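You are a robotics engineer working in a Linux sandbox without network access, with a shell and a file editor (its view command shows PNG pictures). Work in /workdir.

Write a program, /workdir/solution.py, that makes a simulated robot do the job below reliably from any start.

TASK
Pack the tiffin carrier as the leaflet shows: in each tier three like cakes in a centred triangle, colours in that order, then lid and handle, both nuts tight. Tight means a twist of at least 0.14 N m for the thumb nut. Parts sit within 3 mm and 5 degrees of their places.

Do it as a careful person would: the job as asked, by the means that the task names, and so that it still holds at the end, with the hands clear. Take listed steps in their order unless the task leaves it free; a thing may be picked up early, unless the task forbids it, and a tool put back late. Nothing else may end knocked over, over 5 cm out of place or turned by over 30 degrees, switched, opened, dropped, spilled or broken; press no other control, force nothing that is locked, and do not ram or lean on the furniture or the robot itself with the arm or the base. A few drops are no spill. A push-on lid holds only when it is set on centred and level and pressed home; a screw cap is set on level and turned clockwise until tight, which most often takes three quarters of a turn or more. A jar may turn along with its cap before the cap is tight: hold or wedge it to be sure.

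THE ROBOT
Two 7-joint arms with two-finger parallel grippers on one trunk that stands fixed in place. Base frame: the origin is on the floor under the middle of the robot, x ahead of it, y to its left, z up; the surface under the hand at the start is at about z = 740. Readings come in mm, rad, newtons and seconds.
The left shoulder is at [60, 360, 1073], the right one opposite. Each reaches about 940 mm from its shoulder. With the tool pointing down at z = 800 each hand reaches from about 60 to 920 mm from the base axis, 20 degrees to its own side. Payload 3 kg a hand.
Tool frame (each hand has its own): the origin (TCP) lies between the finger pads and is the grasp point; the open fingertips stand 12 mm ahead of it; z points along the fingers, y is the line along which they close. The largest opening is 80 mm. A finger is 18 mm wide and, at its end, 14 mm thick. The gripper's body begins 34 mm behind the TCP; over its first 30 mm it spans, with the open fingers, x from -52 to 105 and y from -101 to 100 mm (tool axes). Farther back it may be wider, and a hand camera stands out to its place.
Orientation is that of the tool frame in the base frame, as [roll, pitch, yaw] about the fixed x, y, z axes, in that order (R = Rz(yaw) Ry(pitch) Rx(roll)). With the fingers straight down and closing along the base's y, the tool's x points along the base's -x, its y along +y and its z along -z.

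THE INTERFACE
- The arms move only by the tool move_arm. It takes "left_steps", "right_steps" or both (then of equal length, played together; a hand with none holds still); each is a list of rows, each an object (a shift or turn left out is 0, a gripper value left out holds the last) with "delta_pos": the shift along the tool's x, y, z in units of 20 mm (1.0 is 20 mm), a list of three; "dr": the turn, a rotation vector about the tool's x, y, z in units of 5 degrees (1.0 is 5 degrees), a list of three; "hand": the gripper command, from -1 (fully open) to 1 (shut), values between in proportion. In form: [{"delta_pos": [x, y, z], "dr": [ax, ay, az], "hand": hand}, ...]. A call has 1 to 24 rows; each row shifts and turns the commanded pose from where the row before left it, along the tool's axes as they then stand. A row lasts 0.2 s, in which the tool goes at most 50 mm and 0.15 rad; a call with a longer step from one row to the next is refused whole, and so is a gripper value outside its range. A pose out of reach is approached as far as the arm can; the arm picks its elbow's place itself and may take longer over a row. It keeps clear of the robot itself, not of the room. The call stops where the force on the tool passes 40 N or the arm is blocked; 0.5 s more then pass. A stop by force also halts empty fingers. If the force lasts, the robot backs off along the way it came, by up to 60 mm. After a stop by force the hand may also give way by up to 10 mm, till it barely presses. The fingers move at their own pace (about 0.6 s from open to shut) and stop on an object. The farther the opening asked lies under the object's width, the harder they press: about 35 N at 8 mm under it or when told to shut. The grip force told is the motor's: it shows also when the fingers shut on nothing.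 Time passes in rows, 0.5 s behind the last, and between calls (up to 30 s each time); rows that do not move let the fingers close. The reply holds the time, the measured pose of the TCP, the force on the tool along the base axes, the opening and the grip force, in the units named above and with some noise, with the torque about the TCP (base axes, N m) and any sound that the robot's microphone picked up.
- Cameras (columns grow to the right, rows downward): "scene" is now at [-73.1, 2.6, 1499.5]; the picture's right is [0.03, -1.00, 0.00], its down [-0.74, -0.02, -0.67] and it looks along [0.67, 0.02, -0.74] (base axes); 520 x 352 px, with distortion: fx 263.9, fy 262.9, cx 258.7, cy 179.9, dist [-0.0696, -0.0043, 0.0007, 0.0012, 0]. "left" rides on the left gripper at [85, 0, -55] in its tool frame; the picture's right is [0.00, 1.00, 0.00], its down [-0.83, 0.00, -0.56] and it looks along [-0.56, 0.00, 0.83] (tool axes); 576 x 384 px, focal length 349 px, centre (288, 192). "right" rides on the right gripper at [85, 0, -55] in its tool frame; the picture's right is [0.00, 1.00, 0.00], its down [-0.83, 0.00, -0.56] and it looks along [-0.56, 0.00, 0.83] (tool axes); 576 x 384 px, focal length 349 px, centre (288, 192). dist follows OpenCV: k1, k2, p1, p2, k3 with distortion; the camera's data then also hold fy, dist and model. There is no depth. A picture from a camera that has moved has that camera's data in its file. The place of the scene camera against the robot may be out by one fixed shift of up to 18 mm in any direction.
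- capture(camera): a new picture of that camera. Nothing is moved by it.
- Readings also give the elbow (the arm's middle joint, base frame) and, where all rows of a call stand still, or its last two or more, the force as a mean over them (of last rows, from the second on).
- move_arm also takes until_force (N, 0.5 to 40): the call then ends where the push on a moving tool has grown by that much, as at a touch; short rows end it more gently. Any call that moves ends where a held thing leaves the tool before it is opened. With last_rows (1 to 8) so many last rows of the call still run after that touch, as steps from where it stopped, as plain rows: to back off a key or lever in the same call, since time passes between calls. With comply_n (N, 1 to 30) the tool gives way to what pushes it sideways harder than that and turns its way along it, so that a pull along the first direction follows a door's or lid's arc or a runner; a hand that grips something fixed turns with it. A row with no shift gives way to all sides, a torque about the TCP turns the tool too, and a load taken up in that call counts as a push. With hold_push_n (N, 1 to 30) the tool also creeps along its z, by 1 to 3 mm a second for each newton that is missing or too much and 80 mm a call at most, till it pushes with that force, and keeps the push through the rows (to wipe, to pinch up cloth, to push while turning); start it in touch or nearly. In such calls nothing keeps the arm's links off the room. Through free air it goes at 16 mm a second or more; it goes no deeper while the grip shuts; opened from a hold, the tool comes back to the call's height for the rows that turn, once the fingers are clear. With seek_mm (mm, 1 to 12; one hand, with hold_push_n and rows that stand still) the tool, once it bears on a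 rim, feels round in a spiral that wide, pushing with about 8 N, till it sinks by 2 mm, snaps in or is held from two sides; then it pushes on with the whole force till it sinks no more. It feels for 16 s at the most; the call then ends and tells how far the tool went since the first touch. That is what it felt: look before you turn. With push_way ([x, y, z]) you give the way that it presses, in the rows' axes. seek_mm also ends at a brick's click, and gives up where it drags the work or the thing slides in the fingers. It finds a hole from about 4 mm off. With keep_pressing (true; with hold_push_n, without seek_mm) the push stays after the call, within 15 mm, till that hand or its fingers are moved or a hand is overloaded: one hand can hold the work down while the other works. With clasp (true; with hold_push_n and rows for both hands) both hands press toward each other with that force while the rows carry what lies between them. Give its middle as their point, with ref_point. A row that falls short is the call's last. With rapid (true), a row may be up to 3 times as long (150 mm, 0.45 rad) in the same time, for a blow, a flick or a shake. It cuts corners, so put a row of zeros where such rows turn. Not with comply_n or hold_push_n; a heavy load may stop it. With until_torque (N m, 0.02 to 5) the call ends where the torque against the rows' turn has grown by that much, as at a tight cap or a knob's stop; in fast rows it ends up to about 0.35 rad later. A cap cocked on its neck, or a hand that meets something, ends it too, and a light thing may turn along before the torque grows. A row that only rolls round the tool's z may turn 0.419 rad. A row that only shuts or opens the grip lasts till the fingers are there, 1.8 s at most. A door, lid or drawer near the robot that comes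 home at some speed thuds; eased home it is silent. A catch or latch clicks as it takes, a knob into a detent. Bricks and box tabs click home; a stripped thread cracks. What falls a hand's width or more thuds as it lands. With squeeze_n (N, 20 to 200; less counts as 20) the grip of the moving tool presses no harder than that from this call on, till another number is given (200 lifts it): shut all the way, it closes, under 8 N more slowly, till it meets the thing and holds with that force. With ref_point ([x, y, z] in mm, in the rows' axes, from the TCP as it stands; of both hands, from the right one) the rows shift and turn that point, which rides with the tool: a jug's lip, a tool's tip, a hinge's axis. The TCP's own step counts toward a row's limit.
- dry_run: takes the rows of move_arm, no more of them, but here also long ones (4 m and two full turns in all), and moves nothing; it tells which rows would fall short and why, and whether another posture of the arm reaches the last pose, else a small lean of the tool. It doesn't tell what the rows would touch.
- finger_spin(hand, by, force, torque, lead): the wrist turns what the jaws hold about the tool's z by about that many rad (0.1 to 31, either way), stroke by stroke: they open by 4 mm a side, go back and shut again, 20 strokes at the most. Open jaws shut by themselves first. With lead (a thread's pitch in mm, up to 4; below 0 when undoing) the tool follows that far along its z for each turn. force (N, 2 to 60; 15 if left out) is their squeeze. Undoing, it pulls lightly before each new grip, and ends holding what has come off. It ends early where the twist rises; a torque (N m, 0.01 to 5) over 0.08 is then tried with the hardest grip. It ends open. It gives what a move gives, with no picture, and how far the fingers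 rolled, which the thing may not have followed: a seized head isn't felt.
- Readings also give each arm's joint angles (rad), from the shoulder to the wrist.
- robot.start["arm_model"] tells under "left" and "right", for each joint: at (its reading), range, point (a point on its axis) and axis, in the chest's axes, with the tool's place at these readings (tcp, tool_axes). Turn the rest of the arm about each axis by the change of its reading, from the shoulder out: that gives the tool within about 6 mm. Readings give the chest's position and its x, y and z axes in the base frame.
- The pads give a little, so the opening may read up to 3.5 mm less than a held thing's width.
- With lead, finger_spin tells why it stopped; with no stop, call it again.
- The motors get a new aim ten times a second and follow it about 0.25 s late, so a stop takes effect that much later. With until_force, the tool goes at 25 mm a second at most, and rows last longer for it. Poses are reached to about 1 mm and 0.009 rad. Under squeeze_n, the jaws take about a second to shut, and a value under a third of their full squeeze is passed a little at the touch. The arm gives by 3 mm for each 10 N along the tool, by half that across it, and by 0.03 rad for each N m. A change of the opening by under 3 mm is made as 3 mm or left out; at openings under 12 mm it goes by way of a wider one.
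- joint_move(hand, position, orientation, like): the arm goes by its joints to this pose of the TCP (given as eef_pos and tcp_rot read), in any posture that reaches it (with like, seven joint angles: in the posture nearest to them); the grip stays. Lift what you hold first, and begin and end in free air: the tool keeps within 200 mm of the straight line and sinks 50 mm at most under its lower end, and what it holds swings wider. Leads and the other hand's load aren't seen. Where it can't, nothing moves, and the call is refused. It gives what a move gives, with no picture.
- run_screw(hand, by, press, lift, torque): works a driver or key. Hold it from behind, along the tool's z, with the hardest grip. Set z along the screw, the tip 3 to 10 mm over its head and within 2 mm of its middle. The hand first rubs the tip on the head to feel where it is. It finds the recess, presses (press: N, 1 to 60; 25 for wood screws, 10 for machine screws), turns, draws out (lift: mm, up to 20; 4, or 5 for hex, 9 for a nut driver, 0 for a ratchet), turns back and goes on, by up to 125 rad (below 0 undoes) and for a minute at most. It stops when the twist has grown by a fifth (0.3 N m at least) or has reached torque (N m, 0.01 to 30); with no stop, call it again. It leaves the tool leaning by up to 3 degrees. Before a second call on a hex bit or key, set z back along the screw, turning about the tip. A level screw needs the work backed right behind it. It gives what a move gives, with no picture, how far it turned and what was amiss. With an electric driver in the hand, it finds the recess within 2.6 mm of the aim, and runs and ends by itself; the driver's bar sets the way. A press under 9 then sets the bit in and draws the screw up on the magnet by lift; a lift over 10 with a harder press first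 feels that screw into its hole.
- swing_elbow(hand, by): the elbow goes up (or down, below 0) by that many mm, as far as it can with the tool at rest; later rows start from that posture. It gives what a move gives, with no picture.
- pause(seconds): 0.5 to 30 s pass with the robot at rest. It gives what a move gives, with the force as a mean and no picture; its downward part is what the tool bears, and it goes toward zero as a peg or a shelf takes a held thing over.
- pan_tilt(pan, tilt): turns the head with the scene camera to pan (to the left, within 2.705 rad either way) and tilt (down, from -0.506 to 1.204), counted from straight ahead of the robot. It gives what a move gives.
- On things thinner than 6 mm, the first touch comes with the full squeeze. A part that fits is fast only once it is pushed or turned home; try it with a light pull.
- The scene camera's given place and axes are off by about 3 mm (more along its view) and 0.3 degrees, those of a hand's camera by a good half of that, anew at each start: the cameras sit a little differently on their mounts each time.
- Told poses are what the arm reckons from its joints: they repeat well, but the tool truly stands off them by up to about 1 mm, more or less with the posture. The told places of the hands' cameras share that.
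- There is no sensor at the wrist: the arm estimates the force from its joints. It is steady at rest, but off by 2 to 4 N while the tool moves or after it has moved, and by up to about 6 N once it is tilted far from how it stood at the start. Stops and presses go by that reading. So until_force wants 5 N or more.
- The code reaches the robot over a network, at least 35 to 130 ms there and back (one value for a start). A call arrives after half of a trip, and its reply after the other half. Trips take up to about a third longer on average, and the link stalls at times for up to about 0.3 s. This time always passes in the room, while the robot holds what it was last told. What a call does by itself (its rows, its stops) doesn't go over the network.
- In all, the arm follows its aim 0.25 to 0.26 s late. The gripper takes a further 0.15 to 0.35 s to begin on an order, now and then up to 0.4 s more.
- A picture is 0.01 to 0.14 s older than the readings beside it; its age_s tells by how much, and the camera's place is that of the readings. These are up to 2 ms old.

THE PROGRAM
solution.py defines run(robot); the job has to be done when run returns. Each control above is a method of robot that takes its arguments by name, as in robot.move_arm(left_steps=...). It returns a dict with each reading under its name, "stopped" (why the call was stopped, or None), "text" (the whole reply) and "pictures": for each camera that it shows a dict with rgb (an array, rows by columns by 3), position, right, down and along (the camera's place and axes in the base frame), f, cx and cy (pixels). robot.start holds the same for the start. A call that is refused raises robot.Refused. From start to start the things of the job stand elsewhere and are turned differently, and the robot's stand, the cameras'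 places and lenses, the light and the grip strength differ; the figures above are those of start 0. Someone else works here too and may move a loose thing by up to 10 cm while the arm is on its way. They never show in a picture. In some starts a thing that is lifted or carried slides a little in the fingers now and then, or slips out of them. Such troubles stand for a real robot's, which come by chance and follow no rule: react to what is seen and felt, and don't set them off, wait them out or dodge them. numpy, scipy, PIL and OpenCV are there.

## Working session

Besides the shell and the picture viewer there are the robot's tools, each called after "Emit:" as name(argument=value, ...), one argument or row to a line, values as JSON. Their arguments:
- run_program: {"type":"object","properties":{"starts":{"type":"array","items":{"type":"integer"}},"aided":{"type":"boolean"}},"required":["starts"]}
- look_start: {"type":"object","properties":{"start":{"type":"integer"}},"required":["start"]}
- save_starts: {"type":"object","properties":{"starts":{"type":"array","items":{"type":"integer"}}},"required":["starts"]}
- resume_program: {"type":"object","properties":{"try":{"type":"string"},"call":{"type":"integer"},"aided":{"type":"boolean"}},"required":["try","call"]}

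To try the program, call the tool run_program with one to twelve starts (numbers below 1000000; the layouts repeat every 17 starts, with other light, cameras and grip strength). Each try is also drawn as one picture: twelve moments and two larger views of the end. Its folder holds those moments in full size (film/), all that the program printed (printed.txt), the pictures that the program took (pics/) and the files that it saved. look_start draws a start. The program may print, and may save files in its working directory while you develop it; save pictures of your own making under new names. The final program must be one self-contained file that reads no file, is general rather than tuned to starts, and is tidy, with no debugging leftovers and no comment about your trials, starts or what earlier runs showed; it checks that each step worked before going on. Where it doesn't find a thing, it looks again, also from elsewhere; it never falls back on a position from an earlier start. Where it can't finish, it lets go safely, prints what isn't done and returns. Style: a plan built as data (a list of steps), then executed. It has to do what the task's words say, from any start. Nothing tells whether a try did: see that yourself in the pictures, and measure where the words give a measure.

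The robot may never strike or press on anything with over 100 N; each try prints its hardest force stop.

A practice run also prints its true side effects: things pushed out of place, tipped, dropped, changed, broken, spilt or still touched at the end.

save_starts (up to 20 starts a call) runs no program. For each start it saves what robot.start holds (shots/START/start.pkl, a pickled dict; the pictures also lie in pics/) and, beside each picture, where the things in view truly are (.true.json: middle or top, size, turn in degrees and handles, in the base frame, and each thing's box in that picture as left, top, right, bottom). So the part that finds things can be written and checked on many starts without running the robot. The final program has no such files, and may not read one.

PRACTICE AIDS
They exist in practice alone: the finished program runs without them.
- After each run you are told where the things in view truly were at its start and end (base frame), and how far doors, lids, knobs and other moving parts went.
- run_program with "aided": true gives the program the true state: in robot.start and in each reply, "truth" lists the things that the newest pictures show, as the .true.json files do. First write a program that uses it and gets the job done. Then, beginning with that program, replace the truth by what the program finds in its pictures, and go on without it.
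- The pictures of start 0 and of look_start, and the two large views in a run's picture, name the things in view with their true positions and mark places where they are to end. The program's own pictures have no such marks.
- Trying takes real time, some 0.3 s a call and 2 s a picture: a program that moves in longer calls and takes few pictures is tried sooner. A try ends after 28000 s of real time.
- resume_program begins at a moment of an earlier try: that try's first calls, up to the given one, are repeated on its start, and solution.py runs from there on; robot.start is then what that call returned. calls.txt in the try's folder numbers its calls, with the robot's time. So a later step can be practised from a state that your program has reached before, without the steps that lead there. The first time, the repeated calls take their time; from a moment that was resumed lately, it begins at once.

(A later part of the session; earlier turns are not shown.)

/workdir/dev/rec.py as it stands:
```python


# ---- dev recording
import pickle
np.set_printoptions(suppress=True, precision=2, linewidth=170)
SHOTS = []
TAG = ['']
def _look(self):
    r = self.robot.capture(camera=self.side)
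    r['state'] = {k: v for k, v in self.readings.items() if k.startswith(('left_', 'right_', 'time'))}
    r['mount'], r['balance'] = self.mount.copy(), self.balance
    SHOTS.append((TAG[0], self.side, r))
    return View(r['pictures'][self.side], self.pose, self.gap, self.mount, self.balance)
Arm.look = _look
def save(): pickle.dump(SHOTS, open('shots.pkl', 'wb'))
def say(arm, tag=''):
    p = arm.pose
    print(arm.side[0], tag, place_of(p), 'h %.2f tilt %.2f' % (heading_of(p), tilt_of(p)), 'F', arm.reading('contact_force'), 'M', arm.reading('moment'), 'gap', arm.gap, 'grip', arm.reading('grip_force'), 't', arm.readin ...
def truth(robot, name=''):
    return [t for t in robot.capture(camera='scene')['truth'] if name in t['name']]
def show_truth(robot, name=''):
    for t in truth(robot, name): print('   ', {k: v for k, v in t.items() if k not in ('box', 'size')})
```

```bash
cd /workdir; ls -la . dev; wc -l dev/*.py; cat dev/build.sh; cat dev/p0_head.py dev/p1_geom.py dev/p2_parts.py
```

```text
.:
total 64
drwxr-xr-x  9 agent agent  4096 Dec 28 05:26 .
drwxr-xr-x 22 root  root   4096 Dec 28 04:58 ..
drwxr-xr-x  2 agent agent  4096 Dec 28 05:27 __pycache__
drwxr-xr-x  2 agent agent  4096 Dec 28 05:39 dev
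drwxr-xr-x  2 agent agent  4096 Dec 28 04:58 pics
drwxr-xr-x 26 agent agent  4096 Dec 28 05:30 runs
drwxr-xr-x 19 agent agent  4096 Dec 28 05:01 shots
-rw-r--r--  1 agent agent 27618 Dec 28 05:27 solution.py
drwxr-xr-x  3 agent agent  4096 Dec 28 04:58 start0
drwxr-xr-x  2 agent agent  4096 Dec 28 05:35 tmp

dev:
total 96
drwxr-xr-x 2 agent agent  4096 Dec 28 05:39 .
drwxr-xr-x 9 agent agent  4096 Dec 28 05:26 ..
-rw-r--r-- 1 agent agent  2228 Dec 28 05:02 base0.py
-rw-r--r-- 1 agent agent  3322 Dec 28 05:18 base1.py
-rwxr-xr-x 1 agent agent   110 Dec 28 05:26 build.sh
-rw-r--r-- 1 agent agent   657 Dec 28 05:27 e1.py
-rw-r--r-- 1 agent agent  4572 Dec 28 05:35 lab.py
-rw-r--r-- 1 agent agent   447 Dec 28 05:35 p0_head.py
-rw-r--r-- 1 agent agent  3897 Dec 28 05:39 p1_geom.py
-rw-r--r-- 1 agent agent 10743 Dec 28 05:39 p2_parts.py
-rw-r--r-- 1 agent agent 13011 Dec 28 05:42 p3_fit.py
-rw-r--r-- 1 agent agent  5979 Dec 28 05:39 p4_arm.py
-rw-r--r-- 1 agent agent  8266 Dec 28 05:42 p5_room.py
-rw-r--r-- 1 agent agent  1113 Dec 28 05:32 rec.py
-rw-r--r-- 1 agent agent  1491 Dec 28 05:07 show.py
   43 dev/base0.py
   59 dev/base1.py
   14 dev/e1.py
   72 dev/lab.py
   15 dev/p0_head.py
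  133 dev/p1_geom.py
  217 dev/p2_parts.py
  237 dev/p3_fit.py
  136 dev/p4_arm.py
  160 dev/p5_room.py
   22 dev/rec.py
   29 dev/show.py
 1137 total
#!/bin/sh
cd /workdir; cat dev/p[0-9]_*.py dev/rec.py dev/$1 > solution.py; python3 -m py_compile solution.py
"""Packs the tiffin carrier in the order of its leaflet.

Lengths are in mm and angles in degrees. A pose is a 4 x 4 matrix in the base frame. A part's own
origin is the middle of its underside, with x along the line through its two holes or rods.
"""
import functools
import itertools
import math
from collections import namedtuple

import cv2
import numpy as np
from scipy.spatial import ConvexHull
from scipy.spatial.transform import Rotation


# ---------------------------------------------------------------- geometry

UP = np.array([0.0, 0.0, 1.0])


def vec(*values):
    return np.array(values, float)


def norm(v):
    return np.linalg.norm(v, axis=-1)


def unit(v):
    return v / np.maximum(norm(v), 1e-9)[..., None]


def wrap(angle, period=360.0):
    return (angle + period / 2) % period - period / 2


def bearing(v):
    return math.degrees(math.atan2(v[1], v[0]))


def toward(angle):
    return vec(math.cos(math.radians(angle)), math.sin(math.radians(angle)), 0)


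def pose(place=(0, 0, 0), yaw=0.0, pitch=0.0, roll=0.0):
    matrix = np.eye(4)
    matrix[:3, :3] = Rotation.from_euler('xyz', [roll, pitch, yaw], degrees=True).as_matrix()
    matrix[:3, 3] = place
    return matrix


def tool_pose(place, heading=0.0, lean=0.0):
    """Fingers down, the hand's camera facing `heading`, the fingertips leant that way by `lean`."""
    return pose(place, heading, -lean) @ np.diag([-1.0, 1.0, -1.0, 1.0])


def heading_of(tool):
    return bearing(tool[:3, 1]) - 90


def place_of(matrix):
    return matrix[:3, 3].copy()


def yaw_of(matrix):
    return bearing(matrix[:3, 0])


def tilt_of(matrix):
    return math.degrees(math.acos(min(1.0, abs(matrix[2, 2]))))


def shifted(matrix, by):
    return pose(by) @ matrix


def raised(matrix, by):
    return shifted(matrix, by * UP)


def nudged(matrix, twist):
    """The pose shifted by twist[:3] and turned about its own origin by twist[3:] (rad, base axes)."""
    result = matrix.copy()
    result[:3, :3] = Rotation.from_rotvec(twist[3:]).as_matrix() @ matrix[:3, :3]
    result[:3, 3] += twist[:3]
    return result


def twist_between(start, end):
    turn = Rotation.from_matrix(end[:3, :3] @ start[:3, :3].T).as_rotvec()
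    return np.r_[end[:3, 3] - start[:3, 3], turn]


def inverse(matrix):
    return np.linalg.inv(matrix)


def carried(matrix, points):
    return np.asarray(points, float) @ matrix[:3, :3].T + matrix[:3, 3]


def circle(radius, height, count, centre=(0, 0)):
    angle = (np.arange(count) + 0.5) * 2 * np.pi / count
    return np.c_[centre[0] + radius * np.cos(angle), centre[1] + radius * np.sin(angle), np.full(count, height)]


# A solid is a box, or an upright cylinder with an optional bore; a shape is a list of solids.
Solid = namedtuple('Solid', 'centre half bore')


def box(x, y, z):
    spans = np.sort(np.array([x, y, z], float))
    return Solid(spans.mean(1), (spans[:, 1] - spans[:, 0]) / 2, None)


def drum(radius, z, centre=(0, 0), bore=0.0):
    return Solid(vec(*centre, (z[0] + z[1]) / 2), vec(radius, radius, abs(z[1] - z[0]) / 2), bore)


def distance_to(shape, points):
    """Signed distance from points to a shape."""
    least = np.full(points.shape[:-1], np.inf)
    for centre, half, bore in shape:
        offset = np.abs(points - centre)
        over = offset - half
        if bore is not None:
            radial = np.hypot(offset[..., 0], offset[..., 1])
            over[..., 0] = np.maximum(radial - half[0], bore - radial) if bore else radial - half[0]
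            over[..., 1] = -np.inf
        least = np.minimum(least, norm(np.maximum(over, 0)) + np.minimum(over.max(-1), 0))
    return least


def skin_of(shape, spacing=4.0):
    """Points spread over a shape's surface."""
    clouds = []
    for centre, half, bore in shape:
        axes = [np.linspace(-h, h, int(2 * h / spacing) + 2) for h in half]
        grid = np.stack(np.meshgrid(*axes), -1).reshape(-1, 3)
        if bore is None:
            clouds.append(centre + grid[np.isclose(np.abs(grid), half).any(1)])
            continue
        radial = np.hypot(grid[:, 0], grid[:, 1])
        clouds.append(centre + grid[np.isclose(grid[:, 2], half[2]) & (radial < half[0]) & (radial > bore)])
        clouds += [centre + circle(r, z, int(6.3 * r / spacing) + 4) for r in (half[0], bore) if r for z in axes[2]]
    return np.vstack(clouds)



# ---------------------------------------------------------------- the parts

TABLE = 740.0
HOLES = (-79.0, 79.0)
ROD_TOP, DISH_FLOOR, DISH_RIM = 180.0, 8.0, 12.0
TIER_RIM, TIER_FLOOR, EAR_UNDER, EAR_TOP = 47.0, 6.0, 34.0, 39.0
KNOB_TOP, BAR_TOP, NUT_TOP, TRAY_TOP = 30.0, 5.0, 14.0, 6.0

# An edge is a run of points with tangents, the part lying to the left as the camera sees it. Its
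# tint weighs red, green and blue so that the left side is the higher; ANY takes every contrast.
Edge = namedtuple('Edge', 'points tangents tint')
ANY, LIGHT = vec(0, 0, 0), vec(0.58, 0.58, 0.58)


def ring(radius, height, eye, centre=(0, 0), tint=ANY, hole=False, side=0, spacing=3.0):
    """A level circle; side 1 keeps the arc that faces the eye, side -1 the far arc."""
    points = circle(radius, height, max(20, int(6.3 * radius / spacing)), centre)
    outward = unit((points - vec(*centre, height)))
    keep = side * (unit(eye - points) * outward).sum(1) >= 0.05 * abs(side)
    return Edge(points[keep], np.cross(UP, outward[keep]) * (-1 if hole else 1), tint)


def line(start, end, tint=ANY, spacing=2.0):
    start, end = vec(*start), vec(*end)
    count = max(2, int(norm(end - start) / spacing))
    share = (np.arange(count)[:, None] + 0.5) / count
    return Edge(start + share * (end - start), np.tile(unit(end - start), (count, 1)), tint)


def flanks(radius, z, eye, centre=(0, 0), tint=ANY, spacing=2.0):
    """The two outlines of an upright cylinder."""
    middle = vec(*centre, 0)
    away = (eye - middle)[:2]
    spread = math.degrees(math.acos(min(1.0, radius / norm(away))))
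    right, left = (middle + radius * toward(bearing(away) + sign * spread) for sign in (1, -1))
    return [line(right + z[0] * UP, right + z[1] * UP, tint, spacing),
            line(left + z[1] * UP, left + z[0] * UP, tint, spacing)]


def outline(profile, eye, tint):
    """The silhouette of a convex turned shape, given as (radius, height) pairs."""
    points = np.vstack([circle(radius, height, 60) for radius, height in profile])
    ahead = unit(points.mean(0) - eye)
    right = unit(np.cross(ahead, UP + vec(1e-3, 0, 0)))
    rays = points - eye
    flat = np.c_[rays @ right, rays @ np.cross(right, ahead)] / (rays @ ahead)[:, None]
    corners = points[ConvexHull(flat).vertices]
    steps = np.roll(corners, -1, 0) - corners
    counts = np.ceil(norm(steps) / 2.5).astype(int)
    share = np.concatenate([(np.arange(n) + 0.5) / n for n in counts])[:, None]
    return Edge(np.repeat(corners, counts, 0) + share * np.repeat(steps, counts, 0),
                np.repeat(unit(steps), counts, 0), tint)


def frame_edges(eye):
    edges = [ring(64.9, DISH_RIM, eye), ring(61.4, DISH_RIM - 0.4, eye, hole=True, side=-1)]
    for x in HOLES:
        corners = [np.sign(x) * vec(along, across, 0) + 4.5 * UP
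                   for along, across in ((67, -11), (90, -11), (90, 11), (67, 11))]
        edges += [line(a, b) for a, b in zip(corners, corners[1:])]
        edges += flanks(3.1, (8, ROD_TOP - 24), eye, (x, 0), spacing=4)
        edges += flanks(3.0, (ROD_TOP - 22, ROD_TOP - 2), eye, (x, 0), spacing=0.8)
        edges.append(ring(2.0, ROD_TOP, eye, (x, 0), side=-1))
    return edges


def tier_edges(eye):
    edges = [ring(64.0, TIER_RIM, eye, side=-1), ring(64.0, TIER_RIM - 0.3, eye, tint=LIGHT, side=1),
             ring(61.0, TIER_RIM, eye, tint=LIGHT, hole=True), *flanks(64.0, (6, TIER_RIM - 4), eye, spacing=3)]
    for x in HOLES:
        ear = ring(9.5, EAR_TOP, eye, (x, 0), spacing=1.2)
        free = np.abs(ear.points[:, 0]) > abs(x) - 6
        edges += [Edge(ear.points[free], ear.tangents[free], ANY),
                  ring(4.45, EAR_TOP, eye, (x, 0), hole=True, spacing=0.9)]
    return edges


def lid_edges(eye):
    return [ring(65.3, 7.2, eye, tint=vec(-0.3, 0.9, 0.3)), ring(17.5, 29.0, eye, tint=-LIGHT, side=-1, spacing=2),
            ring(16.5, 15.0, eye, tint=-LIGHT, side=1, spacing=2), *flanks(17.1, (18, 27), eye, tint=-LIGHT)]


def handle_edges(eye):
    corners = [(x, y, BAR_TOP) for x, y in ((-91, -11), (91, -11), (91, 11), (-91, 11), (-91, -11))]
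    edges = [line(a, b) for a, b in zip(corners, corners[1:])]
    for s in (-1, 1):
        edges += [line((37 * s, -8 * s, 41.7), (37 * s, 8 * s, 41.7), LIGHT, spacing=1),
                  line((34 * s, 8 * s, 41.7), (34 * s, -8 * s, 41.7), LIGHT, spacing=1)]
    return edges + [ring(4.5, BAR_TOP, eye, (x, 0), hole=True, spacing=0.8) for x in HOLES]


def nut_edges(eye):
    return [ring(12.8, NUT_TOP, eye, tint=vec(0.4, 0.8, -0.45), spacing=1.5),
            ring(3.0, NUT_TOP, eye, tint=vec(0.7, 0.7, 0), hole=True, spacing=0.8)]


def ang_ku_edges(eye):
    return [outline([(18.1, 1.8), (18.6, 9.4), (16.3, 16.9), (10.6, 20.9)], eye, vec(0.7, -0.7, -0.1))]


def pandan_edges(eye):
    return [outline([(18.5, 18.2), (16.0, 21.6)], eye, vec(-0.55, 0.8, -0.25)),
            ring(9.2, 22.0, eye, tint=vec(0.6, 0.3, 0.75), spacing=2)]


def apam_edges(eye):
    return [outline([(17.6, 14.7), (18.7, 17.8), (15.0, 24.8)], eye, vec(0.4, 0.4, -0.8))]


# Bounds on log(red / green), log(blue / green) and green in a balanced picture.
COLOURS = {
    'table': ((0.22, -0.42, 30), (0.42, -0.16, 160)),
    'steel': ((-0.03, -0.21, 95), (0.14, 0.08, 999)),
    'slate': ((-0.22, -0.06, 20), (0.04, 0.25, 125)),
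    'mint': ((-0.50, -0.45, 45), (-0.07, -0.06, 999)),
    'pink': ((0.22, -0.10, 40), (0.70, 0.18, 999)),
    'cream': ((0.02, -0.56, 70), (0.20, -0.21, 999)),
    'brass': ((0.22, -3.00, 55), (0.48, -0.68, 150)),
    'red': ((0.70, -1.00, 5), (3.00, 0.35, 999)),
    'leaf': ((-1.20, -2.00, 20), (-0.18, -0.45, 999)),
    'yellow': ((-0.02, -3.00, 105), (0.28, -0.70, 999)),
}

# A patch is a level solid that shows a colour from above, or that must not show it.
Patch = namedtuple('Patch', 'colour solid wanted', defaults=[True])


def disc(colour, height, radius, bore=0.0, wanted=True):
    return Patch(colour, drum(radius, (height - 1, height + 1), bore=bore), wanted)


def strip(colour, height, x, y, wanted=True):
    return Patch(colour, box(x, y, (height - 1, height + 1)), wanted)


class Kind:
    """What a sort of thing looks like. Turned by `period` it looks the same; 0 stands for round."""

    def __init__(self, name, shape, patches, edges=None, period=0, yaws=(0,), roughness=0.0):
        self.name, self.shape, self.patches, self.edges = name, shape, patches, edges
        self.period, self.yaws, self.roughness = period, yaws, roughness
        self.skin = skin_of(shape, 4.0 if edges else 8.0)
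        self.radius, self.height = norm(self.skin[:, :2]).max(), self.skin[:, 2].max()


def tier_kind(name, colour):
    shape = [drum(64, (0, TIER_FLOOR)), drum(64, (0, TIER_RIM), bore=61),
             *(drum(9.5, (EAR_UNDER, EAR_TOP), (x, 0), bore=4.45) for x in HOLES)]
    patches = [disc(colour, 40, 22), disc(colour, TIER_RIM, 61, 45), disc(colour, TIER_RIM, 78, 68, False)]
    return Kind(name, shape, patches, tier_edges, period=180)


def cake_kind(name, height, edges, patches, roughness):
    return Kind(name, [drum(18.5, (0, height - 4)), drum(15, (0, height))], patches, edges, roughness=roughness)


FRAME = Kind('frame', [drum(65, (0, DISH_FLOOR)), drum(65, (0, DISH_RIM), bore=61), box((-90, 90), (-11, 11), (0, 4.5)),
                       *(drum(3, (0, ROD_TOP), (x, 0)) for x in HOLES)],
             [disc('steel', 10, 58), disc('table', 10, 82, 70)], frame_edges, period=180)
GREEN_TIER, PINK_TIER = tier_kind('green tier', 'mint'), tier_kind('pink tier', 'pink')
CREAM_TIER = tier_kind('cream tier', 'cream')
LID = Kind('lid', [drum(65, (0, 7)), drum(48, (0, 11)), drum(28, (0, 14)), drum(17, (0, KNOB_TOP))],
           [disc('mint', 10, 60, 36), disc('slate', 28, 14)], lid_edges)
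HANDLE = Kind('handle', [box((-91, 91), (-11, 11), (0, BAR_TOP)), box((-37, 37), (-8, 8), (28, 43.5)),
                         *(box((s * 34, s * 37), (-8, 8), (0, 41.7)) for s in (-1, 1))],
              [strip('steel', 5, (55, 89), (-9, 9)), strip('steel', 5, (-89, -55), (-9, 9)),
               strip('table', 5, (-89, 89), (15, 23)), strip('table', 5, (-89, 89), (-23, -15)),
               strip('steel', 36, (-28, 28), (-4, 4), False)], handle_edges, period=180, yaws=range(0, 180, 5))
NUT = Kind('thumb nut', [drum(13, (0, NUT_TOP))], [disc('brass', 13, 10.5, 5), disc('brass', 13, 22, 16, False)],
           nut_edges, roughness=0.15)
ANG_KU = cake_kind('red cake', 22, ang_ku_edges, [disc('red', 16, 14), disc('red', 16, 27, 22, False)], 0.4)
PANDAN = cake_kind('green cake', 23, pandan_edges, [disc('steel', 25, 5), disc('leaf', 23, 17, 12.5)], 0.4)
APAM = cake_kind('yellow cake', 26, apam_edges, [disc('yellow', 24, 15), disc('yellow', 24, 27, 22, False)], 0.7)
TRAY = Kind('tray', [box((-66, 66), (-166, 166), (0, TRAY_TOP))],
            [strip('leaf', 6, (-58, 58), (-158, 158)), strip('table', 6, (-66, 66), (-166, 166), False)],
            yaws=range(-20, 21, 2))
LEAFLET = Kind('leaflet', [box((0.577 * z - 4, 0.577 * z + 16), (-215, 215), (z, z + 18)) for z in range(0, 270, 18)],
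               [strip('steel', 14, (2, 14), (-205, 205)), strip('steel', 90, (40, 64), (-205, 205)),
                strip('table', 0, (-24, -6), (-205, 205))], yaws=range(-20, 21, 2))
CAKES, TIERS = (ANG_KU, PANDAN, APAM), (GREEN_TIER, PINK_TIER, CREAM_TIER)
STOCK = {TRAY: 1, LEAFLET: 1, FRAME: 1, LID: 1, HANDLE: 1, **dict.fromkeys(TIERS, 1), **dict.fromkeys(CAKES, 3), NUT: 2}


class Thing:
    """One thing in the room; `support` is the share of its edges that the last fit found."""

    def __init__(self, kind, where):
        self.kind, self.pose = kind, where.copy()
        self.support, self.seen = 0.0, 0

    @property
    def place(self):
        return place_of(self.pose)

    @property
    def skin(self):
        return carried(self.pose, self.kind.skin)

    def distance(self, points):
        return distance_to(self.kind.shape, carried(inverse(self.pose), points))


def hand_shape(gap):
    """The gripper and wrist in the tool frame, with the fingers `gap` apart."""
    shape = [box((-19, 19), (-101, 101), (-100, -34)), box((-25, 25), (-55, 55), (-100, -34)),
             drum(32, (-110, -75)), drum(45, (-260, -105)), drum(26, (-145, -103), (-45, 45)),
             box((-8, 8), (-108, -40), (-122, -80)), box((-52, -25), (-18, 18), (-82, -41)),
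             box((71, 109), (-14, 14), (-83, -45)), box((25, 80), (-6, 6), (-96, -66))]
    return shape + finger_shape(gap)


def finger_shape(gap):
    sections = ((9, 0, 15, (-6, 12)), (10, 8, 20, (-13, -6)), (10, 12, 24, (-20, -13)), (11, 12, 26.4, (-34, -20)))
    return [box((-half, half), (s * (gap / 2 + inner), s * (gap / 2 + outer)), z)
            for half, inner, outer, z in sections for s in (-1, 1)]
```

```bash
cd /workdir; cat dev/p3_fit.py
```

```text
# ---------------------------------------------------------------- measuring in pictures

TABLE_COLOUR = vec(122, 88, 65)


def colour_balance(picture):
    """Gains that give the brown table, which fills much of the picture, its usual colour."""
    pixels = cv2.blur(picture['rgb'], (4, 4))[::4, ::4].reshape(-1, 3) + 1.0
    chroma = np.log(pixels[:, ::2] / pixels[:, 1:2])
    brown = (np.abs(chroma - (0.30, -0.30)) < (0.18, 0.25)).all(1)
    if brown.sum() < 300:
        return vec(1, 1, 1)
    brown &= norm(chroma - np.median(chroma[brown], 0)) < 0.15
    return TABLE_COLOUR / np.median(pixels[brown], 0)


class View:
    """A hand camera's picture; `mount` corrects the camera's told place on the hand."""

    def __init__(self, picture, tool, gap, mount, balance):
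        self.tool, self.gap = tool, gap
        self.focus, self.centre = picture['f'], vec(picture['cx'], picture['cy']) - 0.5
        told = np.eye(4)
        told[:3] = np.c_[picture['right'], picture['down'], picture['along'], picture['position']]
        self.camera = tool @ nudged(inverse(tool) @ told, mount)
        self.rgb = cv2.GaussianBlur((picture['rgb'] * balance).astype(np.float32), (0, 0), 0.7)
        self.open = self.beside_fingers()

    def beside_fingers(self):
        mask = np.ones(self.rgb.shape[:2], np.uint8)
        for centre, half, _ in finger_shape(self.gap):
            corners = centre + (half + 1.2) * np.array(list(itertools.product((-1, 1), repeat=3)))
            pixels = self.project(carried(self.tool, corners))
            cv2.fillConvexPoly(mask, cv2.convexHull(pixels.round().astype(np.int32)), 0)
        mask[:3] = mask[-3:] = mask[:, :3] = mask[:, -3:] = 0
        return mask

    @property
    def eye(self):
        return self.camera[:3, 3]

    def steepness(self):
        """A weight for each pixel: high where it looks straight down, zero behind the fingers."""
        rows, columns = np.indices(self.open.shape)
        rays = np.dstack([columns - self.centre[0], rows - self.centre[1], np.full(rows.shape, self.focus)])
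        return np.float32(self.open * np.maximum(-unit(rays) @ self.camera[2, :3], 0) ** 6)

    def chroma(self):
        rgb = self.rgb + 4
        return np.dstack([np.log(rgb[..., ::2] / rgb[..., 1:2]), rgb[..., 1]])

    def colour_mask(self, colour):
        return cv2.inRange(self.chroma, *COLOURS[colour]) > 0

    def project(self, points):
        local = (points - self.eye) @ self.camera[:3, :3]
        return local[..., :2] / np.maximum(local[..., 2:], 1.0) * self.focus + self.centre

    def sample(self, image, pixels):
        flat = pixels.reshape(-1, 2).astype(np.float32)
        grid = np.resize(flat, (len(flat) // 512 + 1, 512, 2))
        values = cv2.remap(image, grid, None, cv2.INTER_LINEAR)
        return values.reshape(-1, *image.shape[2:])[:len(flat)].reshape(*pixels.shape[:-1], *image.shape[2:])

    def shows(self, points, screens=()):
        """Which points lie in the picture and behind none of the screening things."""
        shown = self.sample(self.open, self.project(points)) > 0
        depths = np.r_[2:30:1.5, 30:200:3][:, None, None]
        for thing in screens:
            rays = points[shown] + depths * unit(self.eye - points[shown])
            near = norm(rays[..., :2] - thing.place[:2]) < thing.kind.radius + 8
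            hidden = np.zeros(near.shape, bool)
            hidden[near] = thing.distance(rays[near]) < -0.4 - 3 * thing.kind.roughness
            shown[shown] = ~hidden.any(0)
        return shown

    def edges_of(self, thing, screens=()):
        """The thing's edge points that this view can show, in its own frame, with tangents and tints."""
        edges = thing.kind.edges(carried(inverse(thing.pose), self.eye))
        points, tangents = (np.vstack([edge[k] for edge in edges]) for k in (0, 1))
        tints = np.vstack([np.tile(edge.tint, (len(edge.points), 1)) for edge in edges])
        shown = self.shows(carried(thing.pose, points), screens)
        return points[shown], tangents[shown], tints[shown]

    def normals(self, points, tangents):
        along = unit(self.project(points + 0.1 * tangents) - self.project(points))
        return np.stack([-along[..., 1], along[..., 0]], -1)

    def contrast(self, pixels, normals, tints):
        """How sharply the colour steps across edges at these pixels."""
        step = self.sample(self.rgb, pixels - 0.75 * normals) - self.sample(self.rgb, pixels + 0.75 * normals)
        return np.where(tints.any(-1), (step * tints).sum(-1), norm(step))

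    def find_edges(self, points, tangents, tints, reach):
        """For each model point the best edge within `reach` pixels: place, normal and trust."""
        pixels, normals = self.project(points), self.normals(points, tangents)
        offsets = np.arange(-reach - 0.5, reach + 0.6, 0.5)
        probes = pixels + offsets[:, None, None] * normals
        aside = normals[:, ::-1] * (1, -1)
        strength = sum(self.contrast(probes + s * aside, normals, tints) for s in (-1, 0, 1)) / 3
        before, middle, after = strength[:-2], strength[1:-1], strength[2:]
        merit = ((middle >= before) & (middle > after) & (middle > 5)) * np.sqrt(np.abs(middle))
        merit *= np.exp(-0.7 * (offsets[1:-1, None] / reach) ** 2)
        best = merit.argmax(0), np.arange(len(points))
        before, middle, after = before[best], middle[best], after[best]
        offset = offsets[1:-1][best[0]] + 0.25 * (after - before) / np.maximum(2 * middle - before - after, 1e-6)
        trust = (merit[best] > 0) * np.clip(middle / 25, 0, 1)
        return pixels + np.clip(offset, -reach, reach)[:, None] * normals, normals, trust


def span(limit, step):
    count = math.ceil(limit / step)
    return np.arange(-count, count + 1) * step


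def search(thing, views, screens=(), side=0.0, height=0.0, yaw=0.0):
    """Moves the thing, within these limits, to where its edges stand out best."""
    step = max(side / 10, 1.5 * min(norm(thing.place - view.eye) / view.focus for view in views))
    ranges = span(side, step), span(side, step), span(height, 2 * step), span(math.radians(yaw), step / thing.kind.radius)
    twists = np.array([(*shift, 0, 0, turn) for *shift, turn in itertools.product(*ranges)])
    turns = (Rotation.from_rotvec(twists[:, 3:]).as_matrix() @ thing.pose[:3, :3]).transpose(0, 2, 1)
    score = np.zeros(len(twists))
    for view in views:
        points, tangents, tints = view.edges_of(thing, screens)
        if len(points):
            world = points @ turns + (thing.place + twists[:, :3])[:, None]
            pixels = view.project(world)
            contrast = view.contrast(pixels, view.normals(world, tangents @ turns), tints)
            score += (np.clip(contrast, -10, 30) * view.sample(view.open, pixels)).sum(1)
    thing.pose = nudged(thing.pose, twists[score.argmax()])


def fit(freedom, views, screens=(), reaches=(4, 3, 2, 1.5, 1.5), view_spread=0.1, mount_spread=1e-3):
    """Fits things' edges to the views by robust least squares.

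    `freedom` gives for each thing how far it may be off: sideways, in height, in tilt and in yaw.
    Each view may shift on its own by about view_spread, and all together on the hand by about
    mount_spread; the twist of that common shift is returned.
    """
    things = list(freedom)
    camera_spread = np.r_[1, 1, 1, np.radians([0.12] * 3)]
    spread = np.concatenate([np.r_[side, side, height, np.radians([tilt, tilt, yaw if thing.kind.period else 1e-3])]
                             for thing, (side, height, tilt, yaw) in freedom.items()]
                            + [camera_spread * view_spread] * len(views) + [camera_spread * mount_spread])
    total, cameras = np.zeros(len(spread)), [view.camera for view in views]
    for round_number, reach in enumerate(reaches):
        if round_number in (0, 2):
            models = [(t, v, *view.edges_of(thing, {*things, *screens}))
                      for t, thing in enumerate(things) for v, view in enumerate(views)]
        matches = []
        for t, v, points, tangents, tints in models:
            if len(points):
                thing, view = things[t], views[v]
                slack = thing.kind.roughness * view.focus / norm(thing.place - view.eye)
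                found = view.find_edges(carried(thing.pose, points), tangents @ thing.pose[:3, :3].T, tints, reach + 2 * slack)
                matches.append((t, v, points, slack, *found))
        for _ in range(3):
            matrix, pull = np.diag(spread ** -2.0), -total / spread ** 2
            hits, counts = np.zeros((2, len(things)))
            for t, v, points, slack, targets, normals, trust in matches:
                view, world = views[v], carried(things[t].pose, points)
                pixels = view.project(world)
                miss = ((targets - pixels) * normals).sum(1)
                slope = np.c_[normals * view.focus, -((pixels - view.centre) * normals).sum(1)]
                slope = slope / ((world - view.eye) @ view.camera[:3, 2])[:, None] @ view.camera[:3, :3].T
                lever = np.cross(world - view.eye, slope)
                rows = np.zeros((len(world), len(spread) // 6, 6))
                rows[:, t] = np.c_[slope, np.cross(world - things[t].place, slope)]
                rows[:, len(things) + v] = -np.c_[slope, lever]
                rows[:, -1] = -np.c_[slope @ view.tool[:3, :3], lever @ view.tool[:3, :3]]
                rows = rows.reshape(len(world), -1)
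                weight = trust / (1 + (miss / (0.3 * reach + 2 * slack)) ** 2) ** 2 / (1 + slack ** 2)
                matrix += rows.T @ (rows * weight[:, None])
                pull += rows.T @ (weight * miss)
                hits[t] += ((np.abs(miss) < 1 + 1.5 * slack) & (trust > 0.3)).sum()
                counts[t] += len(miss)
            step = np.linalg.solve(matrix, pull)
            total += step
            twists = step.reshape(-1, 6)
            for thing, twist, hit, count in zip(things, twists, hits, counts):
                thing.pose, thing.support, thing.seen = nudged(thing.pose, twist), hit / max(count, 1), int(hit)
            for view, twist in zip(views, twists[len(things):]):
                view.camera = nudged(view.camera, twist + (twists[-1].reshape(2, 3) @ view.tool[:3, :3].T).ravel())
    for view, camera in zip(views, cameras):
        view.fitted = view.camera  # DEV
        view.camera = camera
    return total[-6:]


class Chart:
    """Views laid over one another on a level grid, to find things by their colours."""

    CELL = 2.0

    def __init__(self, views, low, high):
        self.views, self.low = views, vec(*low[:2])
        self.size = tuple(int(cells) for cells in (vec(*high[:2]) - self.low) / self.CELL)
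        self.layers = {}

    def layer(self, colour, height):
        """For each cell at that height, the share of the views that show the colour there."""
        if (colour, height) not in self.layers:
            sums = np.zeros((*self.size[::-1], 2), np.float32)
            for view in self.views:
                plane = np.c_[self.CELL * np.eye(3)[:, :2], vec(*self.low, height) - view.eye]
                lens = np.array([[view.focus, 0, view.centre[0]], [0, view.focus, view.centre[1]], [0, 0, 1]])
                image = np.dstack([view.colour_mask(colour) * view.steepness, view.steepness])
                sums += cv2.warpPerspective(image, lens @ view.camera[:3, :3].T @ plane, self.size,
                                            flags=cv2.INTER_LINEAR | cv2.WARP_INVERSE_MAP)
            self.layers[colour, height] = sums[..., 0] / (sums[..., 1] + 1e-4)
        return self.layers[colour, height]

    def likeness(self, kind, yaw, level):
        steps = span(self.CELL * int(kind.radius / self.CELL + 12), self.CELL)
        score = 1.0
        for colour, solid, wanted in kind.patches:
            grid = np.stack([*np.meshgrid(steps, steps), np.full((len(steps),) * 2, solid.centre[2])], -1)
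            kernel = np.float32(distance_to([solid], carried(pose(yaw=-yaw), grid)) <= 0)
            share = cv2.filter2D(self.layer(colour, level + solid.centre[2]), -1, kernel / kernel.sum(),
                                 borderType=cv2.BORDER_CONSTANT)
            score = score * (share if wanted else 1 - share)
        return score

    def find(self, kind, level=TABLE):
        """Yields likely things of a kind, the likeliest first."""
        scores = np.array([self.likeness(kind, yaw, level) for yaw in kind.yaws])
        best = scores.max(0)
        while best.max() > 0.2:
            row, column = np.unravel_index(best.argmax(), best.shape)
            thing = Thing(kind, pose((*(self.low + self.CELL * vec(column, row)), level),
                                     kind.yaws[scores[:, row, column].argmax()]))
            thing.likeness = best.max()  # DEV
            yield thing
            cv2.circle(best, (int(column), int(row)), int(1.4 * kind.radius / self.CELL), 0, -1)
```

```bash
cd /workdir; cat dev/p4_arm.py dev/p5_room.py
```

```text
# ---------------------------------------------------------------- the arms

CAMERA_PLACE, CAMERA_AXIS = vec(85, 0, -55), unit(vec(-85, 0, 125))
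UPPER_ARM, FOREARM, FULL_STRETCH = 326.6, 392.8, 707.0


class Trouble(Exception):
    """Something went otherwise than planned."""


def viewing_pose(target, distance, heading, lean):
    """The tool pose from which the hand's camera looks straight at the target."""
    tool = tool_pose((0, 0, 0), heading, lean)
    return shifted(tool, target - carried(tool, CAMERA_PLACE + distance * CAMERA_AXIS))


class Arm:
    """One arm with its gripper and camera; both arms share the latest readings."""

    def __init__(self, robot, side, readings):
        self.robot, self.side, self.readings = robot, side, readings
        self.sign = 1 if side == 'left' else -1
        self.shoulder = vec(*readings['chest position']) + (60, 360 * self.sign, 0)
        self.mount, self.load, self.hold = np.zeros(6), None, None
        self.balance = colour_balance(readings['pictures'][side])

    def reading(self, name):
        return np.array(self.readings[f'{self.side}_{name}'], float)

    @property
    def pose(self):
        return pose(self.reading('eef_pos'), *np.degrees(self.reading('tcp_rot'))[::-1])

    @property
    def place(self):
        return self.reading('eef_pos')

    @property
    def gap(self):
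        return float(self.reading('finger_gap'))

    def bearing_to(self, place):
        return bearing(place - self.shoulder)

    def wrist_turn(self, tool):
        """How far the wrist is turned from the middle of its range."""
        return wrap(heading_of(tool) - self.bearing_to(place_of(tool)) + 45 * self.sign)

    def wrist(self, tool):
        flange = carried(tool, (0, 0, -207))
        outward = flange - self.shoulder
        return flange - 88 * unit(outward - (outward @ tool[:3, 2]) * tool[:3, 2])

    def elbow(self, tool):
        stretch = self.wrist(tool) - self.shoulder
        along = (norm(stretch) ** 2 + UPPER_ARM ** 2 - FOREARM ** 2) / (2 * norm(stretch))
        upward = unit(UP - unit(stretch)[2] * unit(stretch))
        return self.shoulder + along * unit(stretch) + math.sqrt(max(0, UPPER_ARM ** 2 - along ** 2)) * upward

    def ease(self, tool):
        """The margin by which the pose is within reach, in mm or degrees; below zero it is not."""
        stretch = norm(self.wrist(tool) - self.shoulder)
        return min(FULL_STRETCH - stretch, stretch - 230 - 4 * tilt_of(tool), 152 - abs(self.wrist_turn(tool)))

    def path(self, start, end, stride):
        """Poses from start to end in a straight line, the wrist turning the way that its range allows."""
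        turn = self.wrist_turn(end) - self.wrist_turn(start)
        turn += self.bearing_to(place_of(end)) - self.bearing_to(place_of(start))
        swing = vec(*(place_of(end) - place_of(start)), 0, 0, math.radians(turn))
        tip = twist_between(nudged(start, swing), end)
        angle = math.degrees(norm(swing[3:]) + norm(tip[3:]))
        count = math.ceil(max(norm(swing[:3]) / stride, angle / min(7.5, 1.0 + stride / 4), 1e-3))
        return [nudged(nudged(start, share * swing), share * tip) for share in np.arange(1, count + 1) / count]

    def rows(self, targets, stride):
        """The rows that lead through the targets, with a row of rest at each."""
        rows, here = [], self.pose
        for target in targets:
            for there in self.path(here, target, stride):
                step = twist_between(np.eye(4), inverse(here) @ there)
                rows.append({'delta_pos': (step[:3] / 20).tolist(), 'dr': (np.degrees(step[3:]) / 5).tolist()})
                here = there
            rows.append({})
        return rows

    def call(self, control, **arguments):
        try:
            reply = getattr(self.robot, control)(**arguments)
        except self.robot.Refused as refusal:
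            raise Trouble(f'{control} was refused: {refusal}') from refusal
        self.readings.update(reply)
        if self.load:
            self.load.pose = self.pose @ self.hold
        return reply

    def play(self, rows, **options):
        """Plays the rows; returns why they were cut short, or None."""
        size = math.ceil(len(rows) / math.ceil(len(rows) / 24))
        for first in range(0, len(rows), size):
            reply = self.call('move_arm', **{f'{self.side}_steps': rows[first:first + size]}, **options)
            reason = reply['stopped'] or next((str(reply[key]) for key in reply if 'out of reach' in key), None)
            if reason:
                return reason
        return None

    def move(self, *targets, stride=40.0):
        reason = self.play(self.rows(targets, stride))
        if reason or norm(self.place - place_of(targets[-1])) > 6:
            raise Trouble(f'the {self.side} arm stopped short: {reason}')

    def settle(self, target, within=0.5):
        """Trims the pose until it is as near the target as the motors' steps allow."""
        for _ in range(5):
            error = twist_between(self.pose, target)
            if norm(error[:2]) < within and abs(error[2]) < 1 and math.degrees(norm(error[3:])) < 0.75 * within:
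                return
            self.move(target, stride=8)

    def press(self, target, force, stride=3.0):
        """Goes slowly toward the target; returns whether a touch ended the move."""
        return bool(self.play(self.rows([target], stride), until_force=force))

    def set_gap(self, gap):
        reason = self.play([{'hand': float(np.clip(1 - gap / 40, -1, 1))}, {}])
        if reason:
            raise Trouble(f'the {self.side} fingers stopped: {reason}')

    def take_up(self, thing):
        """Notes how the thing now sits in the hand."""
        self.load, self.hold = thing, inverse(self.pose) @ thing.pose

    def look(self):
        picture = self.robot.capture(camera=self.side)['pictures'][self.side]
        return View(picture, self.pose, self.gap, self.mount, self.balance)


# ---------------------------------------------------------------- knowing the room

# How far a thing may be off in a fit: sideways, in height, in tilt and in yaw.
STANDING, PERCHED, IN_HAND = (5, 0.5, 0.1, 5), (5, 3, 0.1, 5), (2, 2, 2, 3)
SURVEY = {'left': (450, 170), 'right': (-360, -80)}


def refine(thing, views, screens):
    """Fits a thing that is known to within a few mm; returns whether the views bear it out."""
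    views = [view for view in views if view.shows(thing.skin[::20]).mean() > 0.3]
    views = sorted(views, key=lambda view: norm(view.eye - thing.place))[:3]
    if not views:
        return False
    freedom = {thing: PERCHED if thing.kind in CAKES else STANDING}
    search(thing, views[:1], screens, side=6)
    if thing.kind.period:
        search(thing, views, screens, yaw=90 if len(thing.kind.yaws) == 1 else 4)
        search(thing, views[:1], screens, side=2, yaw=4)
    fit(freedom, views, screens, view_spread=1.0 if len(views) > 1 else 0.1)
    return thing.support > (0.3 if thing.kind in CAKES else 0.6)


class Room:
    """The things on the table as last seen, and the moves and looks that keep clear of them."""

    def __init__(self, robot):
        readings = dict(robot.start)
        self.arms = [Arm(robot, side, readings) for side in ('left', 'right')]
        self.things, self.packed, self.table_top = [], [], None

    def one(self, kind):
        return next(thing for thing in self.things if thing.kind is kind)

    def loose(self, kind):
        return [thing for thing in self.things if thing.kind is kind and thing not in self.packed]

    def others(self, *ignored):
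        return [thing for thing in self.things if thing not in ignored]

    def cloud(self, *ignored):
        return np.vstack([thing.skin for thing in self.others(*ignored)] + [np.empty((0, 3))])

    def inside_table(self, place):
        """How far the place lies from the table's edge."""
        return cv2.pointPolygonTest(self.table_top, (float(place[0]), float(place[1])), True)

    @staticmethod
    def clearance(arm, tool, gap, cloud, enough=25.0):
        """The least distance from the hand and forearm to the points, counted up to `enough`."""
        near = carried(inverse(tool), cloud[norm(cloud - place_of(tool)) < 280])
        beside = np.abs(near[:, :2]) - enough
        by_fingers = (beside < (11, gap / 2 + 27)).all(1) & (near[:, 2] < 12 + enough)
        by_body = (beside < 110).all(1) & (near[:, 2] < enough - 34)
        least = distance_to(hand_shape(gap), near[by_fingers | by_body]).min(initial=enough)
        wrist, elbow = arm.wrist(tool), arm.elbow(tool)
        tall = cloud[cloud[:, 2] > min(wrist[2], elbow[2]) - 100] - wrist
        along = np.clip(tall @ unit(elbow - wrist), 0, FOREARM)[:, None] * unit(elbow - wrist)
        return min(least, norm(tall - along).min(initial=np.inf) - 65)

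    def travel(self, arm, target):
        """Up, across and down to the target, no higher than it takes to clear everything."""
        cloud = self.cloud(arm.load)

        def free(tool):
            if arm.load:
                near = carried(inverse(tool @ arm.hold), cloud)
                near = near[norm(near) < arm.load.kind.radius + 60]
                if distance_to(arm.load.kind.shape, near).min(initial=np.inf) < 12:
                    return False
            return self.clearance(arm, tool, arm.gap, cloud) > 15

        lowest = max(arm.place[2], target[2, 3])
        for height in np.arange(lowest, max(lowest, 1060) + 1, 15):
            start, end = (raised(tool, height - tool[2, 3]) for tool in (arm.pose, target))
            if all(free(tool) for tool in [end, start, *arm.path(start, end, 25)]):
                break
        corners = [start, end, target]
        if min(arm.ease(tool) for tool in arm.path(start, end, 25)) < min(3, arm.ease(start), arm.ease(end)):
            corners[1:1] = [shifted(tool, -60 * toward(arm.bearing_to(place_of(tool)))) for tool in (start, end)]
        before = [arm.pose] + corners
        arm.move(*[b for a, b in zip(before, corners) if b is target or norm(twist_between(a, b)) > 0.5])

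    def park(self, arm):
        rest = tool_pose((450, 520 * arm.sign, 1110))
        if norm(arm.place - place_of(rest)) > 20:
            self.travel(arm, rest)

    def make_way_for(self, arm):
        self.park(next(other for other in self.arms if other is not arm))

    def nearest_arm(self, place):
        return min(self.arms, key=lambda arm: norm(place - arm.shoulder))

    def look_at(self, arm, target, distance, aside=0.0, lean=-10.0):
        """A view of the target from about that distance and direction, counted from the arm's own side."""
        cloud = self.cloud(arm.load)
        changes = itertools.product((0, 40, 80, 140), span(90, 15), span(40, 8))
        for farther, turn, tip in sorted(changes, key=lambda c: 0.4 * c[0] + 0.5 * abs(c[1]) + abs(c[2])):
            tool = viewing_pose(target, distance + farther, arm.bearing_to(target) + aside + turn, lean + tip)
            if abs(lean + tip) < 36 and arm.ease(tool) > 12 and tool[2, 3] > TABLE + 70:
                if self.clearance(arm, tool, 80, cloud) > 20:
                    self.make_way_for(arm)
                    self.travel(arm, tool)
                    if arm.gap < 70 and not arm.load:
                        arm.set_gap(80)
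                    return arm.look()
        raise Trouble(f'the {arm.side} hand has no place to look from')

    def recognise(self, kind, chart, known):
        """Yields the things of a kind that the chart shows apart from the known ones."""
        for thing in itertools.islice(chart.find(kind), STOCK[kind] + 3):
            if not kind.edges:
                yield thing
                continue
            behind_leaflet = thing.place[0] > max((other.place[0] + 60 for other in known if other.kind is LEAFLET), default=np.inf)
            taken = any(other.distance(thing.place + 8 * UP) < 4 for other in known if other.kind is not TRAY)
            if not behind_leaflet and not taken and self.inside_table(thing.place) > -20:
                if refine(thing, chart.views, [thing, *known]):
                    yield thing

    def survey(self, shift=(0, 0, 0)):
        """Looks over the whole table and notes all the things that are not packed yet."""
        views = []
        for arm in self.arms:
            self.make_way_for(arm)
            arm.set_gap(80)
            outer, inner = SURVEY[arm.side]
            for x, y, lean in ((470, outer, -18), (700, outer, -8), (680, inner, -8), (470, inner, -18)):
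                self.travel(arm, tool_pose(vec(x, y, 1105) + shift, 0, lean))
                views.append(arm.look())
        self.read_survey(views)

    def read_survey(self, views):
        chart = Chart(views, (260, -800), (1200, 840))
        bare = cv2.erode(np.uint8(chart.layer('table', TABLE) > 0.5), np.ones((5, 5)))
        contour = max(cv2.findContours(bare, cv2.RETR_EXTERNAL, cv2.CHAIN_APPROX_SIMPLE)[0], key=cv2.contourArea)
        self.table_top = np.float32(chart.low + chart.CELL * cv2.convexHull(contour))
        self.things = list(self.packed)
        for kind, count in STOCK.items():
            wanted = count - sum(thing.kind is kind for thing in self.packed)
            for thing in itertools.islice(self.recognise(kind, chart, self.things), wanted):
                self.things.append(thing)

    def missing(self):
        return [kind.name for kind, count in STOCK.items() if sum(thing.kind is kind for thing in self.things) < count]

    def locate(self, arm, thing):
        """Finds a loose thing anew, near where it was last seen; returns the view that shows it."""
        close = 190 + 1.2 * thing.kind.radius
        for distance, aside in ((close, 0), (380, 35), (380, -35)):
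            view = self.look_at(arm, thing.place + 10 * UP, distance, aside)
            chart = Chart([view], thing.place - 230, thing.place + 230)
            found = list(self.recognise(thing.kind, chart, self.others(thing)))
            if found:
                thing.pose = min(found, key=lambda other: norm(other.place - thing.place)).pose
                return view
        self.things.remove(thing)
        raise Trouble(f'the {thing.kind.name} is not where it was')
```

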